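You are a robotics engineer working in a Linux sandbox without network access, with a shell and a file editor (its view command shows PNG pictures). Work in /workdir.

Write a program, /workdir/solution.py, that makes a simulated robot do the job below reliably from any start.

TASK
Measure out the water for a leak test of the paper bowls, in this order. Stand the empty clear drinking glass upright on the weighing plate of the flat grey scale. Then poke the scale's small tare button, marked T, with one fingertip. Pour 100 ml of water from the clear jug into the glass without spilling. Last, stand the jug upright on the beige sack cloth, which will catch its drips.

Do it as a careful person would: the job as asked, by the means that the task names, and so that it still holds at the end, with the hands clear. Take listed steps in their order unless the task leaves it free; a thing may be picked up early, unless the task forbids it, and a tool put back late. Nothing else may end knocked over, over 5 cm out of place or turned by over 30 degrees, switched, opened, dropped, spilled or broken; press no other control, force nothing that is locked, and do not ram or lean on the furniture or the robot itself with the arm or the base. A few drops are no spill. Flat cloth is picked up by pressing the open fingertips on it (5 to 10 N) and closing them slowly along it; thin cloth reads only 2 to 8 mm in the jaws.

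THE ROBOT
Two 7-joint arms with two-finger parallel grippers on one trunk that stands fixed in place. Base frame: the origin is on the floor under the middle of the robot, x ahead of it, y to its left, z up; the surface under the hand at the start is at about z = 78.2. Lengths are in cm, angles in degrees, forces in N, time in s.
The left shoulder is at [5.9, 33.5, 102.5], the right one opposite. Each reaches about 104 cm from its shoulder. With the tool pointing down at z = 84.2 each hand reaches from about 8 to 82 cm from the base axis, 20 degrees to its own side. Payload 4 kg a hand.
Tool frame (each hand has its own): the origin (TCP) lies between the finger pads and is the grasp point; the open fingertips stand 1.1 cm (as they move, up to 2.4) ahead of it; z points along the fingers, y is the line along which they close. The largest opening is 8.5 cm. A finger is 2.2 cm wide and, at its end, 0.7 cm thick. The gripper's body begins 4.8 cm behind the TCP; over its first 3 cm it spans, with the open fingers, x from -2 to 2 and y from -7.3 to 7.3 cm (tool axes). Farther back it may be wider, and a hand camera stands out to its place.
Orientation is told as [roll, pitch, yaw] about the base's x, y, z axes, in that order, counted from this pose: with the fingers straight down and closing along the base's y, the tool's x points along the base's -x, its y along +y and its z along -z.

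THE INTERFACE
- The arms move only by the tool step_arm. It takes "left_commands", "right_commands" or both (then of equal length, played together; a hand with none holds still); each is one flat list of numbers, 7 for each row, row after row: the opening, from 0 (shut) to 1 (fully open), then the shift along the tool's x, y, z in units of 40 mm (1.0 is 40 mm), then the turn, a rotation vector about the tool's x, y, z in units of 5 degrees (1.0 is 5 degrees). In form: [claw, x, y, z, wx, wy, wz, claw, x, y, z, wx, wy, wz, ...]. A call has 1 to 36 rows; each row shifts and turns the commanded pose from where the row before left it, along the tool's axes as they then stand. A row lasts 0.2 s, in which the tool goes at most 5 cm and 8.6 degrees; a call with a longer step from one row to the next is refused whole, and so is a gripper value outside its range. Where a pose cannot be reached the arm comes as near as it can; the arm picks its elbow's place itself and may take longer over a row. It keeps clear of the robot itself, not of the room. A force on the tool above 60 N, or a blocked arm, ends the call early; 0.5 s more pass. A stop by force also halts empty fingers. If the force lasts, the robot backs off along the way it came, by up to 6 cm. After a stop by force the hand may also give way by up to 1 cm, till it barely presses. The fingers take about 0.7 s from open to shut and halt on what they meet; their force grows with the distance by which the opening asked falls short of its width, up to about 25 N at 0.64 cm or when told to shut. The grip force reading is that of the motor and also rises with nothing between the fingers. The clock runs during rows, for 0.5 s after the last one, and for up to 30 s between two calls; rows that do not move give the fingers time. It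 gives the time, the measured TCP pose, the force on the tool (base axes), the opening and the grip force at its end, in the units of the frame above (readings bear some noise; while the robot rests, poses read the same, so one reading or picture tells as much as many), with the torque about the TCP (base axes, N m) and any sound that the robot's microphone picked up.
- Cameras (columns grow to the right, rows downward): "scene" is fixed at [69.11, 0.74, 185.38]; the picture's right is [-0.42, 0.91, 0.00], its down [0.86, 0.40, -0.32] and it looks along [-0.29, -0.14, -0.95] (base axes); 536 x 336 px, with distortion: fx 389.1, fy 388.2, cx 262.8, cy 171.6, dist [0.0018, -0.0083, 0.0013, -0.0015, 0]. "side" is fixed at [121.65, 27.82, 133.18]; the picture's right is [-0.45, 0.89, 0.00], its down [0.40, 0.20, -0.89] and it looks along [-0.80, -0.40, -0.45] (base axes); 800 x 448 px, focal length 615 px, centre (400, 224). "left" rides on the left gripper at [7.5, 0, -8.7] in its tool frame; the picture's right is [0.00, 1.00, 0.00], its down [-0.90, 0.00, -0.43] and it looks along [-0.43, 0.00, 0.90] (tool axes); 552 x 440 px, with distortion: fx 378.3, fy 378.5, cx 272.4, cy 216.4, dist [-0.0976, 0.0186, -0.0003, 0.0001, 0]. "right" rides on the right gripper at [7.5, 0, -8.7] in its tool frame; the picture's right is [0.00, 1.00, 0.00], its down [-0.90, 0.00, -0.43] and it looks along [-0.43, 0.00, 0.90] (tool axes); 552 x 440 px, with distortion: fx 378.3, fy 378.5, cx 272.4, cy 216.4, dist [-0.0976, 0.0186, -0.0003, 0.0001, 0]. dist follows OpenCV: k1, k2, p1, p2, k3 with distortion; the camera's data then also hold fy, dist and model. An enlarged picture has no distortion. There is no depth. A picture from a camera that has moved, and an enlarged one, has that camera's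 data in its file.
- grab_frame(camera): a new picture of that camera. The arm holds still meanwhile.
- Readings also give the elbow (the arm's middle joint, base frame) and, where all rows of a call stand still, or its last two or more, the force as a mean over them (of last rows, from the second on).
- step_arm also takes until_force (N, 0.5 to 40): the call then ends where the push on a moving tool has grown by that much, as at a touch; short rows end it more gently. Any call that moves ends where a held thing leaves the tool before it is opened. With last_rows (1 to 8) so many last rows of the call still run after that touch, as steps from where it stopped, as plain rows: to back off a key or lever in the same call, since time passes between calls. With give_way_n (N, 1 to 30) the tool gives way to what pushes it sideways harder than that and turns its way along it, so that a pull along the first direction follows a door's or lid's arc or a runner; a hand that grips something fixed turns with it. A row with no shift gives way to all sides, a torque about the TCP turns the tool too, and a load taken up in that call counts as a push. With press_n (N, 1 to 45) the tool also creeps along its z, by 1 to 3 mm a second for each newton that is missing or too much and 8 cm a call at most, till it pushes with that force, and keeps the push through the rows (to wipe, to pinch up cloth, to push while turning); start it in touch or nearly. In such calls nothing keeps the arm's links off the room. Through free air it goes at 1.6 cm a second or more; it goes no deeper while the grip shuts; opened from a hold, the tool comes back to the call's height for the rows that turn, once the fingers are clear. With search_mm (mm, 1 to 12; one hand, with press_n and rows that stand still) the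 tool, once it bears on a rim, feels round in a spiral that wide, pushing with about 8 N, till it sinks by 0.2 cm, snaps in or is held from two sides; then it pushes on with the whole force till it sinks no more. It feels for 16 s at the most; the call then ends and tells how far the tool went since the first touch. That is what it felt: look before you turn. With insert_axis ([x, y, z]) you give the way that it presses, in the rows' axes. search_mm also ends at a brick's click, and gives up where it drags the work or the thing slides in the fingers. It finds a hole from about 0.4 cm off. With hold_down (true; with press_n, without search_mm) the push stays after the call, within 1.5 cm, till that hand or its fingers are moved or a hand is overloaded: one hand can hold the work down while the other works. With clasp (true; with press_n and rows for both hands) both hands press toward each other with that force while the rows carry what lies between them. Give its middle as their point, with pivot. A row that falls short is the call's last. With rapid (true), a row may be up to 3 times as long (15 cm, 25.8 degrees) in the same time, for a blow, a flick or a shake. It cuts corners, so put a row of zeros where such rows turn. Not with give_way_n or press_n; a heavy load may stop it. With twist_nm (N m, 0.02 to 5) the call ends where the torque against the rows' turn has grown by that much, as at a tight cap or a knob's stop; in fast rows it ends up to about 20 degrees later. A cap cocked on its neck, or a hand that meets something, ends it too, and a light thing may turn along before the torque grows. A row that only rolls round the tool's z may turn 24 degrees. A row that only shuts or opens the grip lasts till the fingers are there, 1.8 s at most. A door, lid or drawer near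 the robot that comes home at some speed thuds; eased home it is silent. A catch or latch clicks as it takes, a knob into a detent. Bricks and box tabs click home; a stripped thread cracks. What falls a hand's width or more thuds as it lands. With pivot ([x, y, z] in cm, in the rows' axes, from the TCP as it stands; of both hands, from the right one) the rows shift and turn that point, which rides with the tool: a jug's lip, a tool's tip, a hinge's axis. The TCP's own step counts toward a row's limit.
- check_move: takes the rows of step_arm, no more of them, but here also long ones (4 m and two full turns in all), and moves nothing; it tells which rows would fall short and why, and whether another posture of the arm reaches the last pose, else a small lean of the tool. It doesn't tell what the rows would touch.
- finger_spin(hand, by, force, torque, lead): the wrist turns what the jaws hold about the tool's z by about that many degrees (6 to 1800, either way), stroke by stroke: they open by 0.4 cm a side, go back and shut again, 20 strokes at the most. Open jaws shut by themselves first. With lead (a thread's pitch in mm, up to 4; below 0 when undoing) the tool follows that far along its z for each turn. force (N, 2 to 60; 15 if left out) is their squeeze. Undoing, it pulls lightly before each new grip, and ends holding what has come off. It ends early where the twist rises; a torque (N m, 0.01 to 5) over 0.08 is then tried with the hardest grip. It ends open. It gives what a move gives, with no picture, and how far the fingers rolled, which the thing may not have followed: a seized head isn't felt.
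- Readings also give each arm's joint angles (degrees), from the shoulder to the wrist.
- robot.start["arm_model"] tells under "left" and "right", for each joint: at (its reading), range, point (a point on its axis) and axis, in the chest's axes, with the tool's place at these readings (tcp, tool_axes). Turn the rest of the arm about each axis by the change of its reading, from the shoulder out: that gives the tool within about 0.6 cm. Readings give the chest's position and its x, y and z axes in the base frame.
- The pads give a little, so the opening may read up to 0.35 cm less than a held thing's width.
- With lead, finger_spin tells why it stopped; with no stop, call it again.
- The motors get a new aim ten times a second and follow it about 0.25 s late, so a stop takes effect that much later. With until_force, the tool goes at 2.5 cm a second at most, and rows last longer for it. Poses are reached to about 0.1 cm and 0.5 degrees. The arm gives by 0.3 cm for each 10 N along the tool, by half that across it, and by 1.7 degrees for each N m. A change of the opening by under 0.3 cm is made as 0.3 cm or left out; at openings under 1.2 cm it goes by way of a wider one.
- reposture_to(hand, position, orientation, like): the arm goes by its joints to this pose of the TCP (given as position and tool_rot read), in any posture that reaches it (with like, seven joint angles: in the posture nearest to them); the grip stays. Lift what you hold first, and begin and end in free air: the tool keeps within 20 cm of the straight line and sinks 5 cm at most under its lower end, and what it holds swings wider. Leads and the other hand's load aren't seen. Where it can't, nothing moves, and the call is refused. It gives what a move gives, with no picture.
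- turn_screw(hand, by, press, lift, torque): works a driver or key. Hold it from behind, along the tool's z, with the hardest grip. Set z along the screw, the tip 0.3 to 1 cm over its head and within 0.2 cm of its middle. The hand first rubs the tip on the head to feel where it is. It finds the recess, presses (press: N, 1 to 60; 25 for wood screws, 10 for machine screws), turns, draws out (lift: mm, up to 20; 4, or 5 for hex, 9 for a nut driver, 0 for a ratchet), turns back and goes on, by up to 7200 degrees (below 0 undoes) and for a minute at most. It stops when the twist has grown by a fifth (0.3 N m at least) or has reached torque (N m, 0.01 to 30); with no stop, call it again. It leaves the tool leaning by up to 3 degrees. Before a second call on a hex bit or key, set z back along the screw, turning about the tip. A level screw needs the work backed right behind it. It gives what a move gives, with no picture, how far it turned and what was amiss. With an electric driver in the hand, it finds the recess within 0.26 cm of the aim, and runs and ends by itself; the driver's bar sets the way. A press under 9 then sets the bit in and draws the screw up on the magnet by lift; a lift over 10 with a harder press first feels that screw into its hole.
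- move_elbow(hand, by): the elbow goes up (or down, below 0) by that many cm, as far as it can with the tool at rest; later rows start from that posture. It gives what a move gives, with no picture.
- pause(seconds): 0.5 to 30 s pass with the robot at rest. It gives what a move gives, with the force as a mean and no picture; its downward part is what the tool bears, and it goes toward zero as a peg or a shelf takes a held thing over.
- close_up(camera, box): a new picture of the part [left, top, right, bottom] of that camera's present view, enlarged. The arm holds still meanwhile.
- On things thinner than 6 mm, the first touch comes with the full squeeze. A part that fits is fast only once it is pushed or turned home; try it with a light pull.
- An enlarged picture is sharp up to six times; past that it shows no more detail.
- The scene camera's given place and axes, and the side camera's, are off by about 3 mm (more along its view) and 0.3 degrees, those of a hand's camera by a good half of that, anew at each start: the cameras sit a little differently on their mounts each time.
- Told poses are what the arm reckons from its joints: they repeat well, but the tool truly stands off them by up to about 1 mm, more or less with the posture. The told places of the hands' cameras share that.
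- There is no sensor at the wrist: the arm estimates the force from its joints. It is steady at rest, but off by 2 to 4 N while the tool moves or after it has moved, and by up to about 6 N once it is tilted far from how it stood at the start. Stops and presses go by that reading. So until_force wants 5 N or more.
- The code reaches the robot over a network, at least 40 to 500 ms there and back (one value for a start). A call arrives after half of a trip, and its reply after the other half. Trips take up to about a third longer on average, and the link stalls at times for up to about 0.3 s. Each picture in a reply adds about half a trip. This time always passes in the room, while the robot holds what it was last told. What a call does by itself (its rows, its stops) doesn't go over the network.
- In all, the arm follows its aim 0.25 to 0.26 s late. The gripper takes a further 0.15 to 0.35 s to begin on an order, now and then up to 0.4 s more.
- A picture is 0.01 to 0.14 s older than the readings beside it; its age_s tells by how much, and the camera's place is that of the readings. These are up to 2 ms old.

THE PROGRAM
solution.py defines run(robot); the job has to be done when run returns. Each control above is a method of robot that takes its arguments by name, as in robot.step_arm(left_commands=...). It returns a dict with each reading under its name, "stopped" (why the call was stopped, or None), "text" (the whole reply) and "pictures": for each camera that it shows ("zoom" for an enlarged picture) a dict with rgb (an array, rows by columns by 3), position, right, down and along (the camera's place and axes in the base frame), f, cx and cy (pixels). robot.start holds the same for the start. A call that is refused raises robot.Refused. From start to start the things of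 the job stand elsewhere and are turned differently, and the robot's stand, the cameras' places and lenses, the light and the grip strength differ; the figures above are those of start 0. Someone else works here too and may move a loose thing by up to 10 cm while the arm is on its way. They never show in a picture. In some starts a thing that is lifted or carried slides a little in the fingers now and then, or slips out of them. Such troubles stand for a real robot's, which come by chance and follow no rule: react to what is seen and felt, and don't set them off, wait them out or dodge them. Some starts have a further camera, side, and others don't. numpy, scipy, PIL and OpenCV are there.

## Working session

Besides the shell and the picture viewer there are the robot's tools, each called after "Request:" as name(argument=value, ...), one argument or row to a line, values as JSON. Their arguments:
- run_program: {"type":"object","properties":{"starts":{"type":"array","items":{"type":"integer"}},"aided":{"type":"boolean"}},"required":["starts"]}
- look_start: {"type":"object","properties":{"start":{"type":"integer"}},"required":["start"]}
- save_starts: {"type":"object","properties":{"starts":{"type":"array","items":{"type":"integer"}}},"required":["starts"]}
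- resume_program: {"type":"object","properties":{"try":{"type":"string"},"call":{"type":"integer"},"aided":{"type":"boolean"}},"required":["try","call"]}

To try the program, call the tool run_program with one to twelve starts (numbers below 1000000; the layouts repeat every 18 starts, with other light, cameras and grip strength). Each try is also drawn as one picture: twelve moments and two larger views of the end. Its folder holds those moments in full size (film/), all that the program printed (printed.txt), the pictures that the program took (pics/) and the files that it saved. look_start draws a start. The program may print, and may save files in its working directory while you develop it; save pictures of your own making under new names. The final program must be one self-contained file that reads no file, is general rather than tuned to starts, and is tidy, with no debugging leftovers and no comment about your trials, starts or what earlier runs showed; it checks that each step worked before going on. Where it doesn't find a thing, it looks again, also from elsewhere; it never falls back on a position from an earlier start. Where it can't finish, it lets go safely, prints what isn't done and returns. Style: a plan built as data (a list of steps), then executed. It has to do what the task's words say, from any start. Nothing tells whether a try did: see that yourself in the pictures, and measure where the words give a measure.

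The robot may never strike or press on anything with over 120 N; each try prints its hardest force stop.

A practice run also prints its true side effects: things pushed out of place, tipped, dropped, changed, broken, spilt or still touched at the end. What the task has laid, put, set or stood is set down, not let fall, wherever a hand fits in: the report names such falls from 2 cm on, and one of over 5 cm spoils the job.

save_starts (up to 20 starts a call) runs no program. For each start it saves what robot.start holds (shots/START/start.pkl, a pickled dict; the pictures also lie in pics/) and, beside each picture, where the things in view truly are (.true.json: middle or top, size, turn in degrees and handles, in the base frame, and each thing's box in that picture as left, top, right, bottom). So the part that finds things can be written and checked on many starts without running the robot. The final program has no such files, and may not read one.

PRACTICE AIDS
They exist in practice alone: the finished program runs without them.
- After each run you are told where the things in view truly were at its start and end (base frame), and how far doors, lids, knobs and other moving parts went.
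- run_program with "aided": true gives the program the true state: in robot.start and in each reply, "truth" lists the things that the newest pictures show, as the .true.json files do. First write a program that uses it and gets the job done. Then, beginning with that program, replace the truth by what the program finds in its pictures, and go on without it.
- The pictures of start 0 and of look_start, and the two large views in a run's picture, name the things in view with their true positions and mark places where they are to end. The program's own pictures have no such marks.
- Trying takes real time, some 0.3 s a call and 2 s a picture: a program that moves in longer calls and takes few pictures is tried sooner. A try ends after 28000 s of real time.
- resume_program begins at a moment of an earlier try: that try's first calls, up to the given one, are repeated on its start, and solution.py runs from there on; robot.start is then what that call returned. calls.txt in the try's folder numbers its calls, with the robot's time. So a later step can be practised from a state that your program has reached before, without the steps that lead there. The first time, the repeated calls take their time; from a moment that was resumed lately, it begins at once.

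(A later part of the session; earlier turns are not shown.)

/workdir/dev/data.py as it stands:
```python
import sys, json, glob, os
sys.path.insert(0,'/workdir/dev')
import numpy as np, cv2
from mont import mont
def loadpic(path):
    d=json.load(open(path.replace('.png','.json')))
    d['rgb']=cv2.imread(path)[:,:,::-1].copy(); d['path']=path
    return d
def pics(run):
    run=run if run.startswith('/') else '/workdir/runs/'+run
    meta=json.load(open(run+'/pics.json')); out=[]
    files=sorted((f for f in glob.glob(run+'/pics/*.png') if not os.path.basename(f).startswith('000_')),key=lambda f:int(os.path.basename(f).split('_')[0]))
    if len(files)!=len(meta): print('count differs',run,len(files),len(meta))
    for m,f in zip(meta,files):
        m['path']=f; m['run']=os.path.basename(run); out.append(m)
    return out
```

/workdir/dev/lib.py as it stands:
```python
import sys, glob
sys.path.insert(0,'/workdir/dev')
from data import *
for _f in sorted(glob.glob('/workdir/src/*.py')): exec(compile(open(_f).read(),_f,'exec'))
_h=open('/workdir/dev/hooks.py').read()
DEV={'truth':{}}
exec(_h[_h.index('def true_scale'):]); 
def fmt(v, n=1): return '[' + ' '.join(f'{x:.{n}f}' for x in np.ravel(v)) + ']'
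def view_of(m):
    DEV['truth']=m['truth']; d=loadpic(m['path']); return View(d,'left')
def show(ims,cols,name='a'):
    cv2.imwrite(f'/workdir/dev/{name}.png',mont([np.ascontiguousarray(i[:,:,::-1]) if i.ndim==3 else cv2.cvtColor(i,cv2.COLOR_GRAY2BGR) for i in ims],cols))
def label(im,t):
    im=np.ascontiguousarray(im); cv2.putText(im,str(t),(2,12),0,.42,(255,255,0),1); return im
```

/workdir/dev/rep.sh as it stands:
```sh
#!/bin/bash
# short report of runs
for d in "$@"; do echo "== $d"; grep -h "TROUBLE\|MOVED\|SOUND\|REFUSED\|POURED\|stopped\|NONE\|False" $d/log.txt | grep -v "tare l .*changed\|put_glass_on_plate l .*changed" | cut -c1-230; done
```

Request:
run_program(
  starts=[0,1,3,4,5,6],
  aided=true,
)

```text
start 0: the program ran to its end; ended at 324 s after 234 calls; force stops 0; side effects: none; picture: runs/021_start0/film.png
truly, at the start (base frame, cm): tumbler middle [42.0, 24.6, 82.8], turned 173.0 degrees; kitchen scale pan top [43.3, 0.0, 80.0], turned -90.0 degrees; kitchen scale tare button middle [32.9, -5.5, 80.1], slid to -0.0 (shut 0.0, open 0.2); water jug middle [41.0, -31.9, 88.7], turned 174.0 degrees; sack cloth middle [80.7, -25.9, 79.0], its own corners [[69.3, 5.0, 78.3], [54.2, -39.8, 78.5], [91.3, -57.5, 79.4], [107.5, -9.9, 78.8]], 94% lying open; kitchen scale middle [41.5, 0.0, 79.1], turned -90.0 degrees; paper offcut middle [61.3, 21.8, 78.7], turned -89.0 degrees; paper offcut middle [60.2, 27.3, 78.5], turned -90.0 degrees; paper offcut middle [64.6, 19.4, 78.5], turned -86.0 degrees; long paper trimming middle [63.6, 26.0, 79.2], its own corners [[56.8, 31.6, 79.0], [60.0, 27.0, 79.6], [71.0, 21.0, 78.5], [57.9, 32.5, 78.9]], 100% lying open; paper offcut middle [62.4, 28.0, 78.7], turned -90.0 degrees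; paper offcut middle [62.0, 31.6, 80.9], turned -99.0 degrees; paper offcut middle [65.1, 23.7, 78.7], turned -90.0 degrees; paper offcut middle [63.4, 27.4, 78.9], turned -89.0 degrees; paper offcut middle [61.6, 32.9, 78.4], turned -90.0 degrees; paper offcut middle [70.4, 26.3, 80.6], turned -90.0 degrees
truly, at the end (base frame, cm): tumbler middle [43.3, 0.1, 84.6], turned 173.0 degrees; kitchen scale pan top [43.3, 0.0, 80.0], turned -90.0 degrees; kitchen scale tare button middle [32.9, -5.5, 80.1], slid to -0.0 (shut 0.0, open 0.2); water jug middle [79.1, -21.8, 88.8], turned -57.0 degrees; sack cloth middle [80.4, -26.1, 78.8], its own corners [[69.3, 5.0, 78.3], [53.6, -41.3, 78.5], [91.3, -57.4, 79.6], [107.6, -9.9, 78.8]], 96% lying open; kitchen scale middle [41.5, 0.0, 79.1], turned -90.0 degrees
truly, parts that move: kitchen scale tare button slides from 0 (shut) to 2 (open) mm: -0 at the start, -0 to 2 on the way, -0 at the end
Done: the scale shows 98 g.

start 1: the program ran to its end; ended at 323 s after 232 calls; force stops 0; side effects: none; picture: runs/021_start1/film.png
truly, at the start (base frame, cm): tumbler middle [37.8, 26.5, 82.8], turned -150.0 degrees; kitchen scale pan top [43.3, 5.0, 80.0], turned -90.0 degrees; kitchen scale tare button middle [32.9, -0.5, 80.1], slid to -0.0 (shut 0.0, open 0.2); water jug middle [41.4, -17.9, 88.7], turned -164.0 degrees; sack cloth middle [80.7, -20.9, 79.0], its own corners [[69.3, 10.0, 78.3], [54.2, -34.8, 78.5], [91.3, -52.5, 79.4], [107.5, -4.9, 78.8]], 94% lying open; kitchen scale middle [41.5, 5.0, 79.1], turned -90.0 degrees; paper offcut middle [61.3, 26.8, 78.7], turned -89.0 degrees; paper offcut middle [60.2, 32.3, 78.5], turned -90.0 degrees; paper offcut middle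 [64.6, 24.4, 78.5], turned -86.0 degrees; long paper trimming middle [63.6, 31.0, 79.2], its own corners [[56.8, 36.6, 79.0], [60.0, 32.0, 79.6], [71.0, 26.0, 78.5], [57.9, 37.5, 78.9]], 100% lying open; paper offcut middle [65.1, 28.7, 78.7], turned -90.0 degrees; paper offcut middle [62.4, 33.0, 78.7], turned -90.0 degrees; paper offcut middle [62.0, 36.6, 80.9], turned -99.0 degrees; paper offcut middle [63.4, 32.4, 78.9], turned -89.0 degrees; paper offcut middle [61.6, 37.9, 78.4], turned -90.0 degrees; paper offcut middle [70.4, 31.3, 80.6], turned -90.0 degrees
truly, at the end (base frame, cm): tumbler middle [43.6, 4.8, 84.6], turned -149.0 degrees; kitchen scale pan top [43.3, 5.0, 80.0], turned -90.0 degrees; kitchen scale tare button middle [32.9, -0.5, 80.1], slid to -0.0 (shut 0.0, open 0.2); water jug middle [77.3, -19.9, 88.8], turned -59.0 degrees; sack cloth middle [80.4, -21.1, 78.8], its own corners [[69.3, 10.1, 78.3], [53.6, -36.2, 78.5], [91.3, -52.4, 79.6], [107.6, -4.9, 78.8]], 96% lying open; kitchen scale middle [41.5, 5.0, 79.1], turned -90.0 degrees
truly, parts that move: kitchen scale tare button slides from 0 (shut) to 2 (open) mm: -0 at the start, -0 to 2 on the way, -0 at the end
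Done: the scale shows 98 g.

start 3: the program ran to its end; ended at 311 s after 197 calls; force stops 0; side effects: none; picture: runs/021_start3/film.png
truly, at the start (base frame, cm): tumbler middle [30.0, 43.5, 82.8], turned -149.0 degrees; kitchen scale pan top [38.3, 0.0, 80.0], turned -90.0 degrees; kitchen scale tare button middle [27.9, -5.5, 80.1], slid to -0.0 (shut 0.0, open 0.2); water jug middle [34.0, -34.0, 88.7], turned -35.0 degrees; sack cloth middle [75.7, -25.9, 79.0], its own corners [[64.3, 5.0, 78.3], [49.2, -39.8, 78.5], [86.3, -57.5, 79.4], [102.5, -9.9, 78.8]], 94% lying open; kitchen scale middle [36.5, 0.0, 79.1], turned -90.0 degrees
truly, at the end (base frame, cm): tumbler middle [38.8, 0.2, 84.6], turned -149.0 degrees; kitchen scale pan top [38.3, 0.0, 80.0], turned -90.0 degrees; kitchen scale tare button middle [27.9, -5.5, 80.1], slid to -0.0 (shut 0.0, open 0.2); water jug middle [73.1, -20.0, 88.8], turned -58.0 degrees; sack cloth middle [75.4, -26.1, 78.8], its own corners [[64.3, 5.1, 78.3], [48.7, -41.3, 78.5], [86.3, -57.4, 79.7], [102.6, -9.9, 78.8]], 96% lying open; kitchen scale middle [36.5, 0.0, 79.1], turned -90.0 degrees
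truly, parts that move: kitchen scale tare button slides from 0 (shut) to 2 (open) mm: -0 at the start, -0 to 2 on the way, -0 at the end
Done: the scale shows 98 g.

start 4: the program ran to its end; ended at 330 s after 176 calls; force stops 0; side effects: none; picture: runs/021_start4/film.png
truly, at the start (base frame, cm): tumbler middle [39.1, 35.5, 82.8], turned 33.0 degrees; kitchen scale pan top [43.3, 5.0, 80.0], turned -90.0 degrees; kitchen scale tare button middle [32.9, -0.5, 80.1], slid to -0.0 (shut 0.0, open 0.2); water jug middle [44.7, -25.9, 88.7], turned -88.0 degrees; sack cloth middle [80.7, -20.9, 79.0], its own corners [[69.3, 10.0, 78.3], [54.2, -34.8, 78.5], [91.3, -52.5, 79.4], [107.5, -4.9, 78.8]], 94% lying open; kitchen scale middle [41.5, 5.0, 79.1], turned -90.0 degrees; paper offcut middle [61.3, 26.8, 78.7], turned -89.0 degrees; paper offcut middle [60.2, 32.3, 78.5], turned -90.0 degrees; paper offcut middle [64.6, 24.4, 78.5], turned -86.0 degrees; long paper trimming middle [63.6, 31.0, 79.2], its own corners [[56.8, 36.6, 79.0], [60.0, 32.0, 79.6], [71.0, 26.0, 78.5], [57.9, 37.5, 78.9]], 100% lying open; paper offcut middle [62.0, 36.6, 80.9], turned -99.0 degrees; paper offcut middle [62.4, 33.0, 78.7], turned -90.0 degrees; paper offcut middle [65.1, 28.7, 78.7], turned -90.0 degrees; paper offcut middle [63.4, 32.4, 78.9], turned -89.0 degrees
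truly, at the end (base frame, cm): tumbler middle [43.3, 4.6, 84.6], turned 29.0 degrees; kitchen scale pan top [43.3, 5.0, 80.0], turned -90.0 degrees; kitchen scale tare button middle [32.9, -0.5, 80.1], slid to -0.0 (shut 0.0, open 0.2); water jug middle [76.8, -19.6, 88.8], turned -58.0 degrees; sack cloth middle [80.4, -21.1, 78.8], its own corners [[69.3, 10.1, 78.3], [53.6, -36.2, 78.5], [91.3, -52.4, 79.6], [107.6, -4.9, 78.8]], 96% lying open; kitchen scale middle [41.5, 5.0, 79.1], turned -90.0 degrees
truly, parts that move: kitchen scale tare button slides from 0 (shut) to 2 (open) mm: -0 at the start, -0 to 1.9 on the way, -0 at the end
Done: the scale shows 98 g.

start 5: the program ran to its end; ended at 374 s after 283 calls; force stops 0; side effects: none; picture: runs/021_start5/film.png
truly, at the start (base frame, cm): tumbler middle [44.8, 24.3, 82.8], turned 146.0 degrees; kitchen scale pan top [43.3, 5.0, 80.0], turned -90.0 degrees; kitchen scale tare button middle [32.9, -0.5, 80.1], slid to -0.0 (shut 0.0, open 0.2); water jug middle [45.5, -37.7, 88.7], turned 87.0 degrees; sack cloth middle [80.7, -20.9, 79.0], its own corners [[69.3, 10.0, 78.3], [54.2, -34.8, 78.5], [91.3, -52.5, 79.4], [107.5, -4.9, 78.8]], 94% lying open; kitchen scale middle [41.5, 5.0, 79.1], turned -90.0 degrees; paper offcut middle [61.3, 26.8, 78.7], turned -89.0 degrees; paper offcut middle [64.6, 24.4, 78.5], turned -86.0 degrees; paper offcut middle [60.2, 32.3, 78.5], turned -90.0 degrees; long paper trimming middle [63.6, 31.0, 79.2], its own corners [[56.8, 36.6, 79.0], [60.0, 32.0, 79.6], [71.0, 26.0, 78.5], [57.9, 37.5, 78.9]], 100% lying open; paper offcut middle [65.1, 28.7, 78.7], turned -90.0 degrees; paper offcut middle [62.4, 33.0, 78.7], turned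 -90.0 degrees; paper offcut middle [63.4, 32.4, 78.9], turned -89.0 degrees; paper offcut middle [62.0, 36.6, 80.9], turned -99.0 degrees; paper offcut middle [70.4, 31.3, 80.6], turned -90.0 degrees; paper offcut middle [61.6, 37.9, 78.4], turned -90.0 degrees
truly, at the end (base frame, cm): tumbler middle [43.4, 4.6, 84.6], turned 142.0 degrees; kitchen scale pan top [43.3, 5.0, 80.0], turned -90.0 degrees; kitchen scale tare button middle [32.9, -0.5, 80.1], slid to -0.0 (shut 0.0, open 0.2); water jug middle [77.0, -19.8, 88.8], turned -58.0 degrees; sack cloth middle [80.4, -21.1, 78.8], its own corners [[69.3, 10.0, 78.3], [53.6, -36.2, 78.5], [91.3, -52.4, 79.6], [107.6, -4.9, 78.8]], 96% lying open; kitchen scale middle [41.5, 5.0, 79.1], turned -90.0 degrees
truly, parts that move: kitchen scale tare button slides from 0 (shut) to 2 (open) mm: -0 at the start, -0 to 2 on the way, -0 at the end
Trouble (stand the glass on the weighing plate): the left hand did not get there: stopped in row 2 (left hand): the force on the tool changed by as much as was asked; the commanded pose now lies on the row's line, as far along as the tool got
Done: the scale shows 100 g.

start 6: the program ran to its end; ended at 295 s after 256 calls; force stops 0; side effects: none; picture: runs/021_start6/film.png
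truly, at the start (base frame, cm): tumbler middle [46.4, 24.0, 82.8], turned 112.0 degrees; kitchen scale pan top [43.3, 5.0, 80.0], turned -90.0 degrees; kitchen scale tare button middle [32.9, -0.5, 80.1], slid to -0.0 (shut 0.0, open 0.2); water jug middle [39.4, -30.1, 88.7], turned -47.0 degrees; sack cloth middle [80.7, -20.9, 79.0], its own corners [[69.3, 10.0, 78.3], [54.2, -34.8, 78.5], [91.3, -52.5, 79.4], [107.5, -4.9, 78.8]], 94% lying open; kitchen scale middle [41.5, 5.0, 79.1], turned -90.0 degrees
truly, at the end (base frame, cm): tumbler middle [43.7, 5.1, 84.6], turned 112.0 degrees; kitchen scale pan top [43.3, 5.0, 80.0], turned -90.0 degrees; kitchen scale tare button middle [32.9, -0.5, 80.1], slid to -0.0 (shut 0.0, open 0.2); water jug middle [77.1, -18.1, 88.8], turned -58.0 degrees; sack cloth middle [80.4, -21.1, 78.8], its own corners [[69.3, 10.1, 78.3], [53.6, -36.2, 78.5], [91.3, -52.4, 79.6], [107.6, -4.9, 78.8]], 96% lying open; kitchen scale middle [41.5, 5.0, 79.1], turned -90.0 degrees
truly, parts that move: kitchen scale tare button slides from 0 (shut) to 2 (open) mm: -0 at the start, -0 to 2 on the way, -0 at the end
Done: the scale shows 100 g.
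```

```bash
cd /workdir && dev/rep.sh runs/021_*; for s in 0 4 6; do echo; grep FILL runs/021_start$s/log.txt | awk '$7>0' | awk '{printf "%s/%s/%s ",$3,$5,$7}'; done; echo; grep -h "EYE follow_jug" runs/021_start[034]/log.txt | sed 's/guess.*truehold/TH/; s/true .*strength/st/' | cut -c18-170; grep -h "EYE find_\|clock" runs/021_start[35]/log.txt | grep -v read_disp | cut -c1-150; grep -m1 clock= runs/021_start3/log.txt
```

```text
== runs/021_start0
   !! MOVED water jug [41.0, -31.9, 88.7] -> [40.5, -32.1, 88.7] 180.0 0
   !! MOVED water jug [40.5, -32.1, 88.7] -> [40.6, -32.3, 90.3] 179.0 2
   !! MOVED water jug [40.6, -32.3, 90.3] -> [44.7, -27.7, 90.1] -51.0 3
   !! MOVED water jug [44.7, -27.7, 90.1] -> [45.3, -26.5, 90.1] -20.0 3
   !! MOVED water jug [45.3, -26.5, 90.1] -> [45.3, -26.8, 88.7] -20.0 0
   POURED 98
== runs/021_start1
   !! MOVED water jug [41.3, -18.0, 88.7] -> [41.1, -18.0, 90.7] -161.0 1
   !! MOVED water jug [41.1, -18.0, 90.7] -> [45.3, -22.1, 90.3] -23.0 1
   !! MOVED water jug [45.3, -22.1, 90.3] -> [45.4, -22.1, 88.7] -23.0 0
   POURED 98
== runs/021_start3
   EYE find_glass NONE strength=0.18 g78.2=0.53 g80.0=0.51
   EYE find_glass NONE strength=0.12 g78.2=0.25 g80.0=0.28
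   POURED 98
== runs/021_start4
   !! MOVED water jug [44.8, -26.2, 88.7] -> [45.2, -26.3, 90.2] -83.0 3
   !! MOVED water jug [45.2, -26.3, 90.2] -> [45.3, -21.7, 90.1] -20.0 3
   !! MOVED water jug [45.3, -21.7, 90.1] -> [45.2, -21.9, 88.7] -20.0 0
   POURED 98
== runs/021_start5
   !! MOVED tumbler [44.8, 24.3, 82.8] -> [43.6, 18.0, 82.8] 142.0 0
12 step_arm stand_glass>take_glass>go l t30.5 [48.0 24.1 88.3] [1 0 -180] F [-0.1 0.8 2.8] w 8.56 g 0.1 q [13 27 2 104 -2 48 -9] stopped in row 2 (left hand): the force on the tool changed by as much as was asked; the commanded po
   TROUBLE the left hand did not get there: stopped in row 2 (left hand): the force on the tool changed by as much as was asked; the commanded pose now lies on the row's line, as far along as the tool got
   !! MOVED water jug [45.5, -37.7, 88.7] -> [45.5, -37.7, 90.2] 88.0 0
   !! MOVED water jug [45.5, -37.7, 90.2] -> [45.6, -20.4, 90.3] 12.0 2
   !! MOVED water jug [45.6, -20.4, 90.3] -> [45.4, -22.0, 90.3] -25.0 2
   !! MOVED water jug [45.4, -22.0, 90.3] -> [45.4, -22.1, 88.7] -25.0 0
   POURED 97
   POURED 100
== runs/021_start6
   POURED 97
   POURED 100

239.70/69.00/9 241.00/69.23/15 242.40/69.23/20 243.80/69.34/24 245.10/69.34/26 246.50/69.67/27 247.80/69.67/29 249.20/70.14/33 250.50/70.14/41 251.90/70.21/47 253.30/70.21/51 254.60/70.38/54 256.00/70.38/56 257.30/70.74/58 258.70/70.74/65 260.00/70.81/68 261.40/70.81/70 262.80/70.99/71 264.10/70.99/73 265.50/71.21/76 266.80/71.21/85 268.20/71.21/90 269.60/71.21/94 270.90/71.21/96 272.50/71.21/97 273.80/71.21/98 275.20/71.21/99 
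245.70/69.00/5 247.60/69.31/15 249.70/69.31/23 251.70/69.46/27 253.70/69.82/33 255.70/70.06/42 257.80/70.12/49 259.70/70.32/56 261.70/70.46/61 263.60/70.68/67 265.60/70.74/69 267.60/71.04/71 269.70/71.30/77 271.70/71.30/86 273.70/71.30/92 275.70/71.30/98 
185.50/69.00/11 186.70/69.11/17 188.00/69.11/22 189.30/69.18/25 190.50/69.18/27 191.80/69.54/28 193.00/69.54/31 194.30/69.95/34 195.50/69.95/42 196.80/70.02/47 198.10/70.02/49 199.30/70.30/52 200.60/70.30/59 201.80/70.37/63 203.10/70.37/66 204.30/70.48/67 205.60/70.48/69 206.80/70.75/70 208.10/70.75/74 209.30/70.86/78 210.60/70.86/80 211.80/70.86/81 213.20/70.97/83 214.50/70.97/84 215.80/71.05/85 217.00/71.05/89 218.30/71.05/91 219.60/71.05/93 220.80/71.05/94 222.10/71.05/96 223.40/71.05/97 224.60/71.05/98 225.90/71.05/99 231.60/69.55/97 232.90/69.70/97 234.10/69.70/97 235.40/69.85/97 236.70/69.85/97 237.90/70.00/97 239.20/70.00/97 240.50/70.15/97 241.80/70.15/97 243.00/70.30/97 244.30/70.30/97 245.50/70.45/97 246.80/70.45/98 248.10/70.60/99 
 [0.19 0.10 -0.10][-0.1 -0.2 -0.5] lip [0.18 0.12 -0.12] TH [0.31 -1.96 -8.07][0.6 0.4 0.1] st=0.29 seen=0.78
 [-0.24 -0.34 0.12][-2.1 0.2 -4.4] lip [0.16 0.90 0.14] TH [0.07 0.10 0.03][-1.6 2.6 0.9] st=0.29 seen=0.79
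 [-0.30 -0.02 -0.06][-0.5 0.9 -1.4] lip [0.05 0.30 0.06] TH [-0.04 -0.03 0.20][-0.4 2.7 1.3] st=0.28 seen=0.73
 [-0.24 -0.05 -0.07][-0.2 0.7 -0.3] lip [0.02 0.05 0.03] TH [-0.03 -0.01 0.15][0.2 2.6 1.2] st=0.33 seen=0.93
 [-0.98 0.03 0.68][0.1 0.7 -3.1] lip [-0.07 0.81 0.75] TH [0.01 -0.01 0.23][0.7 4.2 1.0] st=0.31 seen=0.80
 [0.23 0.03 -0.11][-0.1 -0.6 -0.3] lip [0.10 0.06 -0.18] TH [-0.75 -22.11 -8.65][0.8 5.4 1.2] st=0.40 seen=1.00
 [0.11 -0.02 -0.07][-0.3 -0.1 -0.8] lip [0.18 0.12 -0.08] TH [0.44 -1.89 -8.05][0.6 -1.3 0.1] st=0.32 seen=0.88
 [-0.42 -0.29 0.43][-1.4 0.7 -4.4] lip [0.26 0.67 0.51] TH [-0.04 -0.14 0.07][-0.6 1.5 1.0] st=0.32 seen=0.85
 [-0.03 -0.31 -0.08][-0.3 0.3 -1.5] lip [0.08 -0.02 -0.01] TH [0.07 -0.11 0.13][-0.2 1.8 0.7] st=0.30 seen=0.79
 [-0.22 -0.37 0.19][-1.2 0.6 -0.1] lip [-0.16 0.09 0.19] TH [-0.02 -0.08 0.01][-0.8 1.9 0.9] st=0.32 seen=0.88
 [-0.95 -0.49 0.70][-2.3 0.5 -3.6] lip [0.25 1.03 0.72] TH [-0.02 -0.09 0.18][-1.7 3.0 0.8] st=0.33 seen=0.82
 [0.12 -0.02 -0.04][-0.2 -0.6 -0.6] lip [0.05 0.14 -0.10] TH [-0.78 -22.01 -8.88][0.5 3.5 0.9] st=0.39 seen=1.00
 [0.17 -0.34 0.20][-0.1 -0.3 -0.2] lip [-0.06 -0.30 0.16] TH [0.52 -1.98 -8.35][0.3 -0.4 0.3] st=0.29 seen=0.78
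 [-0.13 0.07 0.30][1.8 0.1 -1.6] lip [-0.23 -0.35 0.31] TH [-0.03 -0.09 0.02][2.0 1.6 0.3] st=0.27 seen=0.72
 [0.18 0.02 -0.07][-0.2 0.6 -1.7] lip [0.39 0.23 0.16] TH [0.04 0.05 0.00][-0.0 3.1 1.0] st=0.31 seen=0.82
 [0.24 -0.04 0.03][-0.3 0.3 -0.1] lip [0.23 0.05 0.27] TH [0.07 -0.07 0.01][0.1 2.8 0.7] st=0.34 seen=0.91
 [-0.45 -0.26 0.94][-1.1 0.4 -2.8] lip [0.23 0.49 0.98] TH [0.16 0.06 0.10][-0.4 4.7 1.1] st=0.30 seen=0.79
 [0.51 -0.02 0.32][-0.2 -0.7 -0.6] lip [0.23 -0.16 0.24] TH [-0.66 -22.06 -8.79][0.5 4.9 1.5] st=0.39 seen=1.00
   EYE find_scale [0.37 0.14 0.00][0.0 0.0 -0.5] score=0.93 contrast=0.55
   EYE find_glass NONE strength=0.18 g78.2=0.53 g80.0=0.51
   EYE find_glass NONE strength=0.12 g78.2=0.25 g80.0=0.28
   EYE find_glass [-0.05 0.31 0.00] strength=0.24 g78.2=0.98 g80.0=0.63
   EYE find_glass [-0.15 0.19 0.00] strength=0.23 g78.2=0.81 g80.0=0.57
   EYE find_scale [0.06 0.00 0.00][0.0 0.0 -0.5] score=0.80 contrast=0.57
   EYE find_glass [-0.01 0.06 0.00] strength=0.38 g78.2=0.71 g80.0=1.00
   EYE find_jug [-0.08 -0.04 -0.00][0.1 -0.0 1.4] true [32.2 -32.8 78.2] ypr [-34.6 -0.0 -0.1] strength=0.35 seen=0.99
   EYE find_jug [-0.09 -0.05 -0.00][0.1 -0.0 1.3] true [32.2 -32.8 78.2] ypr [-34.6 -0.0 -0.1] clock=-1.00 strength=0.37 seen=1.00
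   EYE follow_jug [0.11 -0.02 -0.07][-0.3 -0.1 -0.8] lip [0.18 0.12 -0.08] guess [-0.09 -0.05 -0.00][0.1 -0.0 1.3] truehold [0.44 -1.89 -8.05][0.6 -1.
   EYE follow_jug [-0.42 -0.29 0.43][-1.4 0.7 -4.4] lip [0.26 0.67 0.51] guess [-0.27 0.07 0.25][-0.7 0.9 -1.5] truehold [-0.04 -0.14 0.07][-0.6 1.5 1
   EYE find_glass [-0.07 0.03 0.00] clock=-1.00 strength=0.32 g78.2=0.59 g80.0=0.86
   EYE follow_jug [-0.03 -0.31 -0.08][-0.3 0.3 -1.5] lip [0.08 -0.02 -0.01] guess [-0.13 0.28 0.20][-0.3 0.7 -1.8] truehold [0.07 -0.11 0.13][-0.2 1.8
   EYE follow_jug [-0.22 -0.37 0.19][-1.2 0.6 -0.1] lip [-0.16 0.09 0.19] guess [-0.23 0.03 0.18][-0.9 0.8 -1.9] truehold [-0.02 -0.08 0.01][-0.8 1.9 
   EYE find_glass [-0.07 0.06 0.00] clock=-1.00 strength=0.28 g78.2=0.55 g80.0=0.71
   EYE find_cloth [72.0 -18.0 78.2][75.7, -25.9, 79.0] depth=20.27
   EYE follow_jug [-0.95 -0.49 0.70][-2.3 0.5 -3.6] lip [0.25 1.03 0.72] guess [-0.22 0.14 0.19][-1.8 0.6 -3.0] truehold [-0.02 -0.09 0.18][-1.7 3.0 0
   EYE follow_jug [0.12 -0.02 -0.04][-0.2 -0.6 -0.6] lip [0.05 0.14 -0.10] guess [-0.72 -0.36 -0.11][0.0 -0.2 -4.2] truehold [-0.78 -22.01 -8.88][0.5 
   EYE find_scale [0.02 -0.43 0.00][0.0 0.0 -0.5] score=0.86 contrast=0.51
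   EYE find_glass [0.01 -0.25 0.00] strength=0.26 g78.2=0.88 g80.0=0.73
   EYE find_glass [-0.02 -0.16 0.00] strength=0.17 g78.2=1.00 g80.0=0.49
   EYE find_scale [0.11 -0.32 0.00][0.0 0.0 -0.5] score=0.81 contrast=0.53
   EYE find_glass [-0.06 -0.20 0.00] strength=0.25 g78.2=0.93 g80.0=0.68
   EYE find_glass [-0.04 -0.16 0.00] strength=0.19 g78.2=1.00 g80.0=0.54
   EYE find_scale [0.14 -0.30 0.00][0.0 0.0 -0.5] score=0.82 contrast=0.53
   EYE find_glass [-0.04 -0.12 0.00] strength=0.40 g78.2=0.82 g80.0=1.00
   EYE find_jug [-0.18 0.03 0.00][0.0 0.0 0.6] true [45.4 -39.9 78.2] ypr [87.1 -0.0 -0.0] strength=0.35 seen=1.00
   EYE find_jug [-0.22 0.04 0.00][0.0 0.0 0.4] true [45.4 -39.9 78.2] ypr [87.1 -0.0 -0.0] clock=-1.00 strength=0.36 seen=1.00
   EYE find_jug [0.06 -0.26 0.00][0.0 0.0 0.5] true [45.4 -39.9 78.2] ypr [87.1 -0.0 -0.0] strength=0.37 seen=0.98
   EYE find_jug [0.22 -0.23 -0.00][-0.0 -0.0 0.6] true [43.3 -21.1 78.2] ypr [-25.8 0.0 -0.0] strength=0.36 seen=1.00
   EYE find_jug [0.20 -0.25 -0.00][-0.0 -0.0 0.7] true [43.3 -21.1 78.2] ypr [-25.8 0.0 -0.0] clock=-1.00 strength=0.38 seen=0.99
   EYE follow_jug [0.24 -0.39 -0.08][-0.1 -0.2 -0.4] lip [0.00 -0.35 -0.11] guess [0.20 -0.25 -0.00][-0.0 -0.0 0.7] truehold [0.56 -1.93 -8.39][0.2 -0
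   EYE follow_jug [-0.40 -0.07 0.13][0.4 1.0 -1.0] lip [-0.09 -0.09 0.24] guess [-0.27 0.44 0.24][0.4 1.3 -2.3] truehold [0.05 -0.10 0.06][0.6 2.3 1.2
   EYE find_glass [0.04 0.02 0.00] clock=-1.00 strength=0.32 g78.2=0.61 g80.0=0.85
   EYE follow_jug [-0.04 -0.39 -0.17][-1.2 0.7 -1.1] lip [0.27 0.12 0.01] guess [-0.17 0.13 0.15][-1.2 1.0 -3.2] truehold [0.10 -0.01 0.01][-1.1 3.2 1
   EYE follow_jug [-0.14 -0.29 -0.00][-1.2 0.8 -0.5] lip [0.08 0.18 0.15] guess [-0.27 0.28 0.16][-0.9 1.2 -3.6] truehold [0.06 -0.00 0.04][-0.7 3.6 1
   EYE find_glass [0.06 0.04 0.00] clock=-1.00 strength=0.29 g78.2=0.58 g80.0=0.76
   EYE find_cloth [76.0 -18.0 78.2][80.7, -20.9, 79.0] depth=20.27
   EYE follow_jug [-0.64 -0.43 0.74][-1.3 0.4 -3.2] lip [0.09 0.60 0.78] guess [-0.12 0.54 0.16][-0.7 0.9 -5.1] truehold [0.17 -0.04 0.06][-0.5 5.1 1.
   EYE follow_jug [0.48 -0.15 0.08][-0.2 -0.7 0.1] lip [0.04 -0.22 -0.01] guess [-0.25 -0.31 -0.11][0.0 -0.2 -3.2] truehold [-0.66 -22.05 -8.66][0.8 5
   EYE read_display 0 clock=-1.00 err=0.08
```

```bash
cd /workdir && grep -v "grab_frame\|check_move" runs/021_start5/log.txt | sed -n 6,26p | cut -c1-250
```

```text
6 step_arm take_glass>begin>swing l t23.5 [44.9 24.1 108.1] [-0 -0 180] F [-0.7 0.4 0.2] w 8.52 g 0.1 q [16 12 3 86 -0 82 -12]  
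8 step_arm stand_glass>take_glass>grip l t24.9 [44.8 24.1 108.1] [-0 0 180] F [-1.3 0.3 0.4] w 8.52 g 0.1 q [16 12 3 86 -0 82 -12]  
9 step_arm stand_glass>take_glass>go l t26.4 [44.8 24.0 95.2] [-0 0 180] F [-0.8 0.2 -0.5] w 8.52 g 0.0 q [15 18 3 104 -1 59 -12]  
   EYE find_glass [-0.02 -0.16 0.00] strength=0.17 g78.2=1.00 g80.0=0.49
   !! MOVED tumbler [44.8, 24.3, 82.8] -> [43.6, 18.0, 82.8] 142.0 0
11 step_arm stand_glass>take_glass>go l t28.2 [47.8 24.1 90.5] [0 -0 180] F [-0.3 0.5 0.5] w 8.52 g 0.0 q [14 25 3 102 -2 52 -10]  
12 step_arm stand_glass>take_glass>go l t30.5 [48.0 24.1 88.3] [1 0 -180] F [-0.1 0.8 2.8] w 8.56 g 0.1 q [13 27 2 104 -2 48 -9] stopped in row 2 (left hand): the force on the tool changed by as much as was asked; the commanded pose now lies on the r
   TROUBLE the left hand did not get there: stopped in row 2 (left hand): the force on the tool changed by as much as was asked; the commanded pose now lies on the row's line, as far along as the tool got
13 step_arm _run_module_as_main>_run_code>leave_glass l t32.9 [47.7 24.1 96.3] [0 0 -180] F [0.3 0.3 -0.8] w 8.52 g 0.1 q [14 20 3 97 -1 62 -11]  
14 step_arm _run_code>leave_glass>grip l t34.0 [47.7 24.1 96.2] [0 0 -180] F [0.3 0.2 -0.6] w 8.52 g 0.0 q [14 21 3 97 -1 62 -11]  
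15 step_arm search>aim>rise l t35.8 [47.8 24.1 113.0] [0 0 -180] F [0.1 0.3 -0.7] w 8.52 g 0.1 q [14 15 3 73 -1 92 -11]  
16 reposture_to aim>begin>swing l t39.9 [35.3 4.6 109.0] [0 26 180] F [0.1 0.5 -1.0] w 8.52 g 0.1 q [60 3 -0 101 24 65 -68]  
   EYE find_scale [0.11 -0.32 0.00][0.0 0.0 -0.5] score=0.81 contrast=0.53
18 step_arm search>aim>rise l t41.5 [35.2 4.6 113.0] [0 25 180] F [-0.4 0.6 -0.5] w 8.52 g 0.0 q [60 2 -1 95 23 71 -65]  
19 reposture_to aim>begin>swing l t44.4 [38.0 24.2 108.9] [0 25 -180] F [-1.2 0.1 0.0] w 8.52 g 0.1 q [27 -14 2 116 13 56 -31]  
   EYE find_glass [-0.06 -0.20 0.00] strength=0.25 g78.2=0.93 g80.0=0.68
21 step_arm take_glass>begin>swing l t47.2 [43.5 17.7 108.1] [-0 0 180] F [0.6 1.0 0.9] w 8.52 g 0.0 q [26 13 5 85 -1 82 -21]  
23 step_arm stand_glass>take_glass>grip l t48.6 [43.5 17.7 108.1] [-0 0 180] F [-0.5 1.5 -0.2] w 8.52 g 0.0 q [26 13 5 85 -1 82 -21]  
24 step_arm stand_glass>take_glass>go l t50.1 [43.5 17.8 95.3] [-0 0 180] F [-0.4 -0.2 -0.5] w 8.52 g 0.0 q [26 19 5 102 -2 59 -20]  
   EYE find_glass [-0.04 -0.16 0.00] strength=0.19 g78.2=1.00 g80.0=0.54
26 step_arm stand_glass>take_glass>go l t51.9 [46.6 17.8 90.4] [-0 -0 180] F [-0.6 0.4 -0.5] w 8.52 g 0.0 q [24 26 5 101 -2 53 -18]  
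```

```bash
cd /workdir/dev && cat > t.py <<'E'
from lib import *
P=pics('021_start3'); a=[m for m in P if 'glass' in m['who']][:4]
P=pics('021_start5'); a+=[m for m in P if m['who'].endswith('turn_jug')][:1]+[m for m in P if m['name']=='close_up' and 'stand_jug>measure' in m['who']]
show([cv2.resize(view_of(m).rgb,None,fx=.75,fy=.75,interpolation=cv2.INTER_AREA) for m in a],3)
E
python3 t.py
```

```text
(no output)
```

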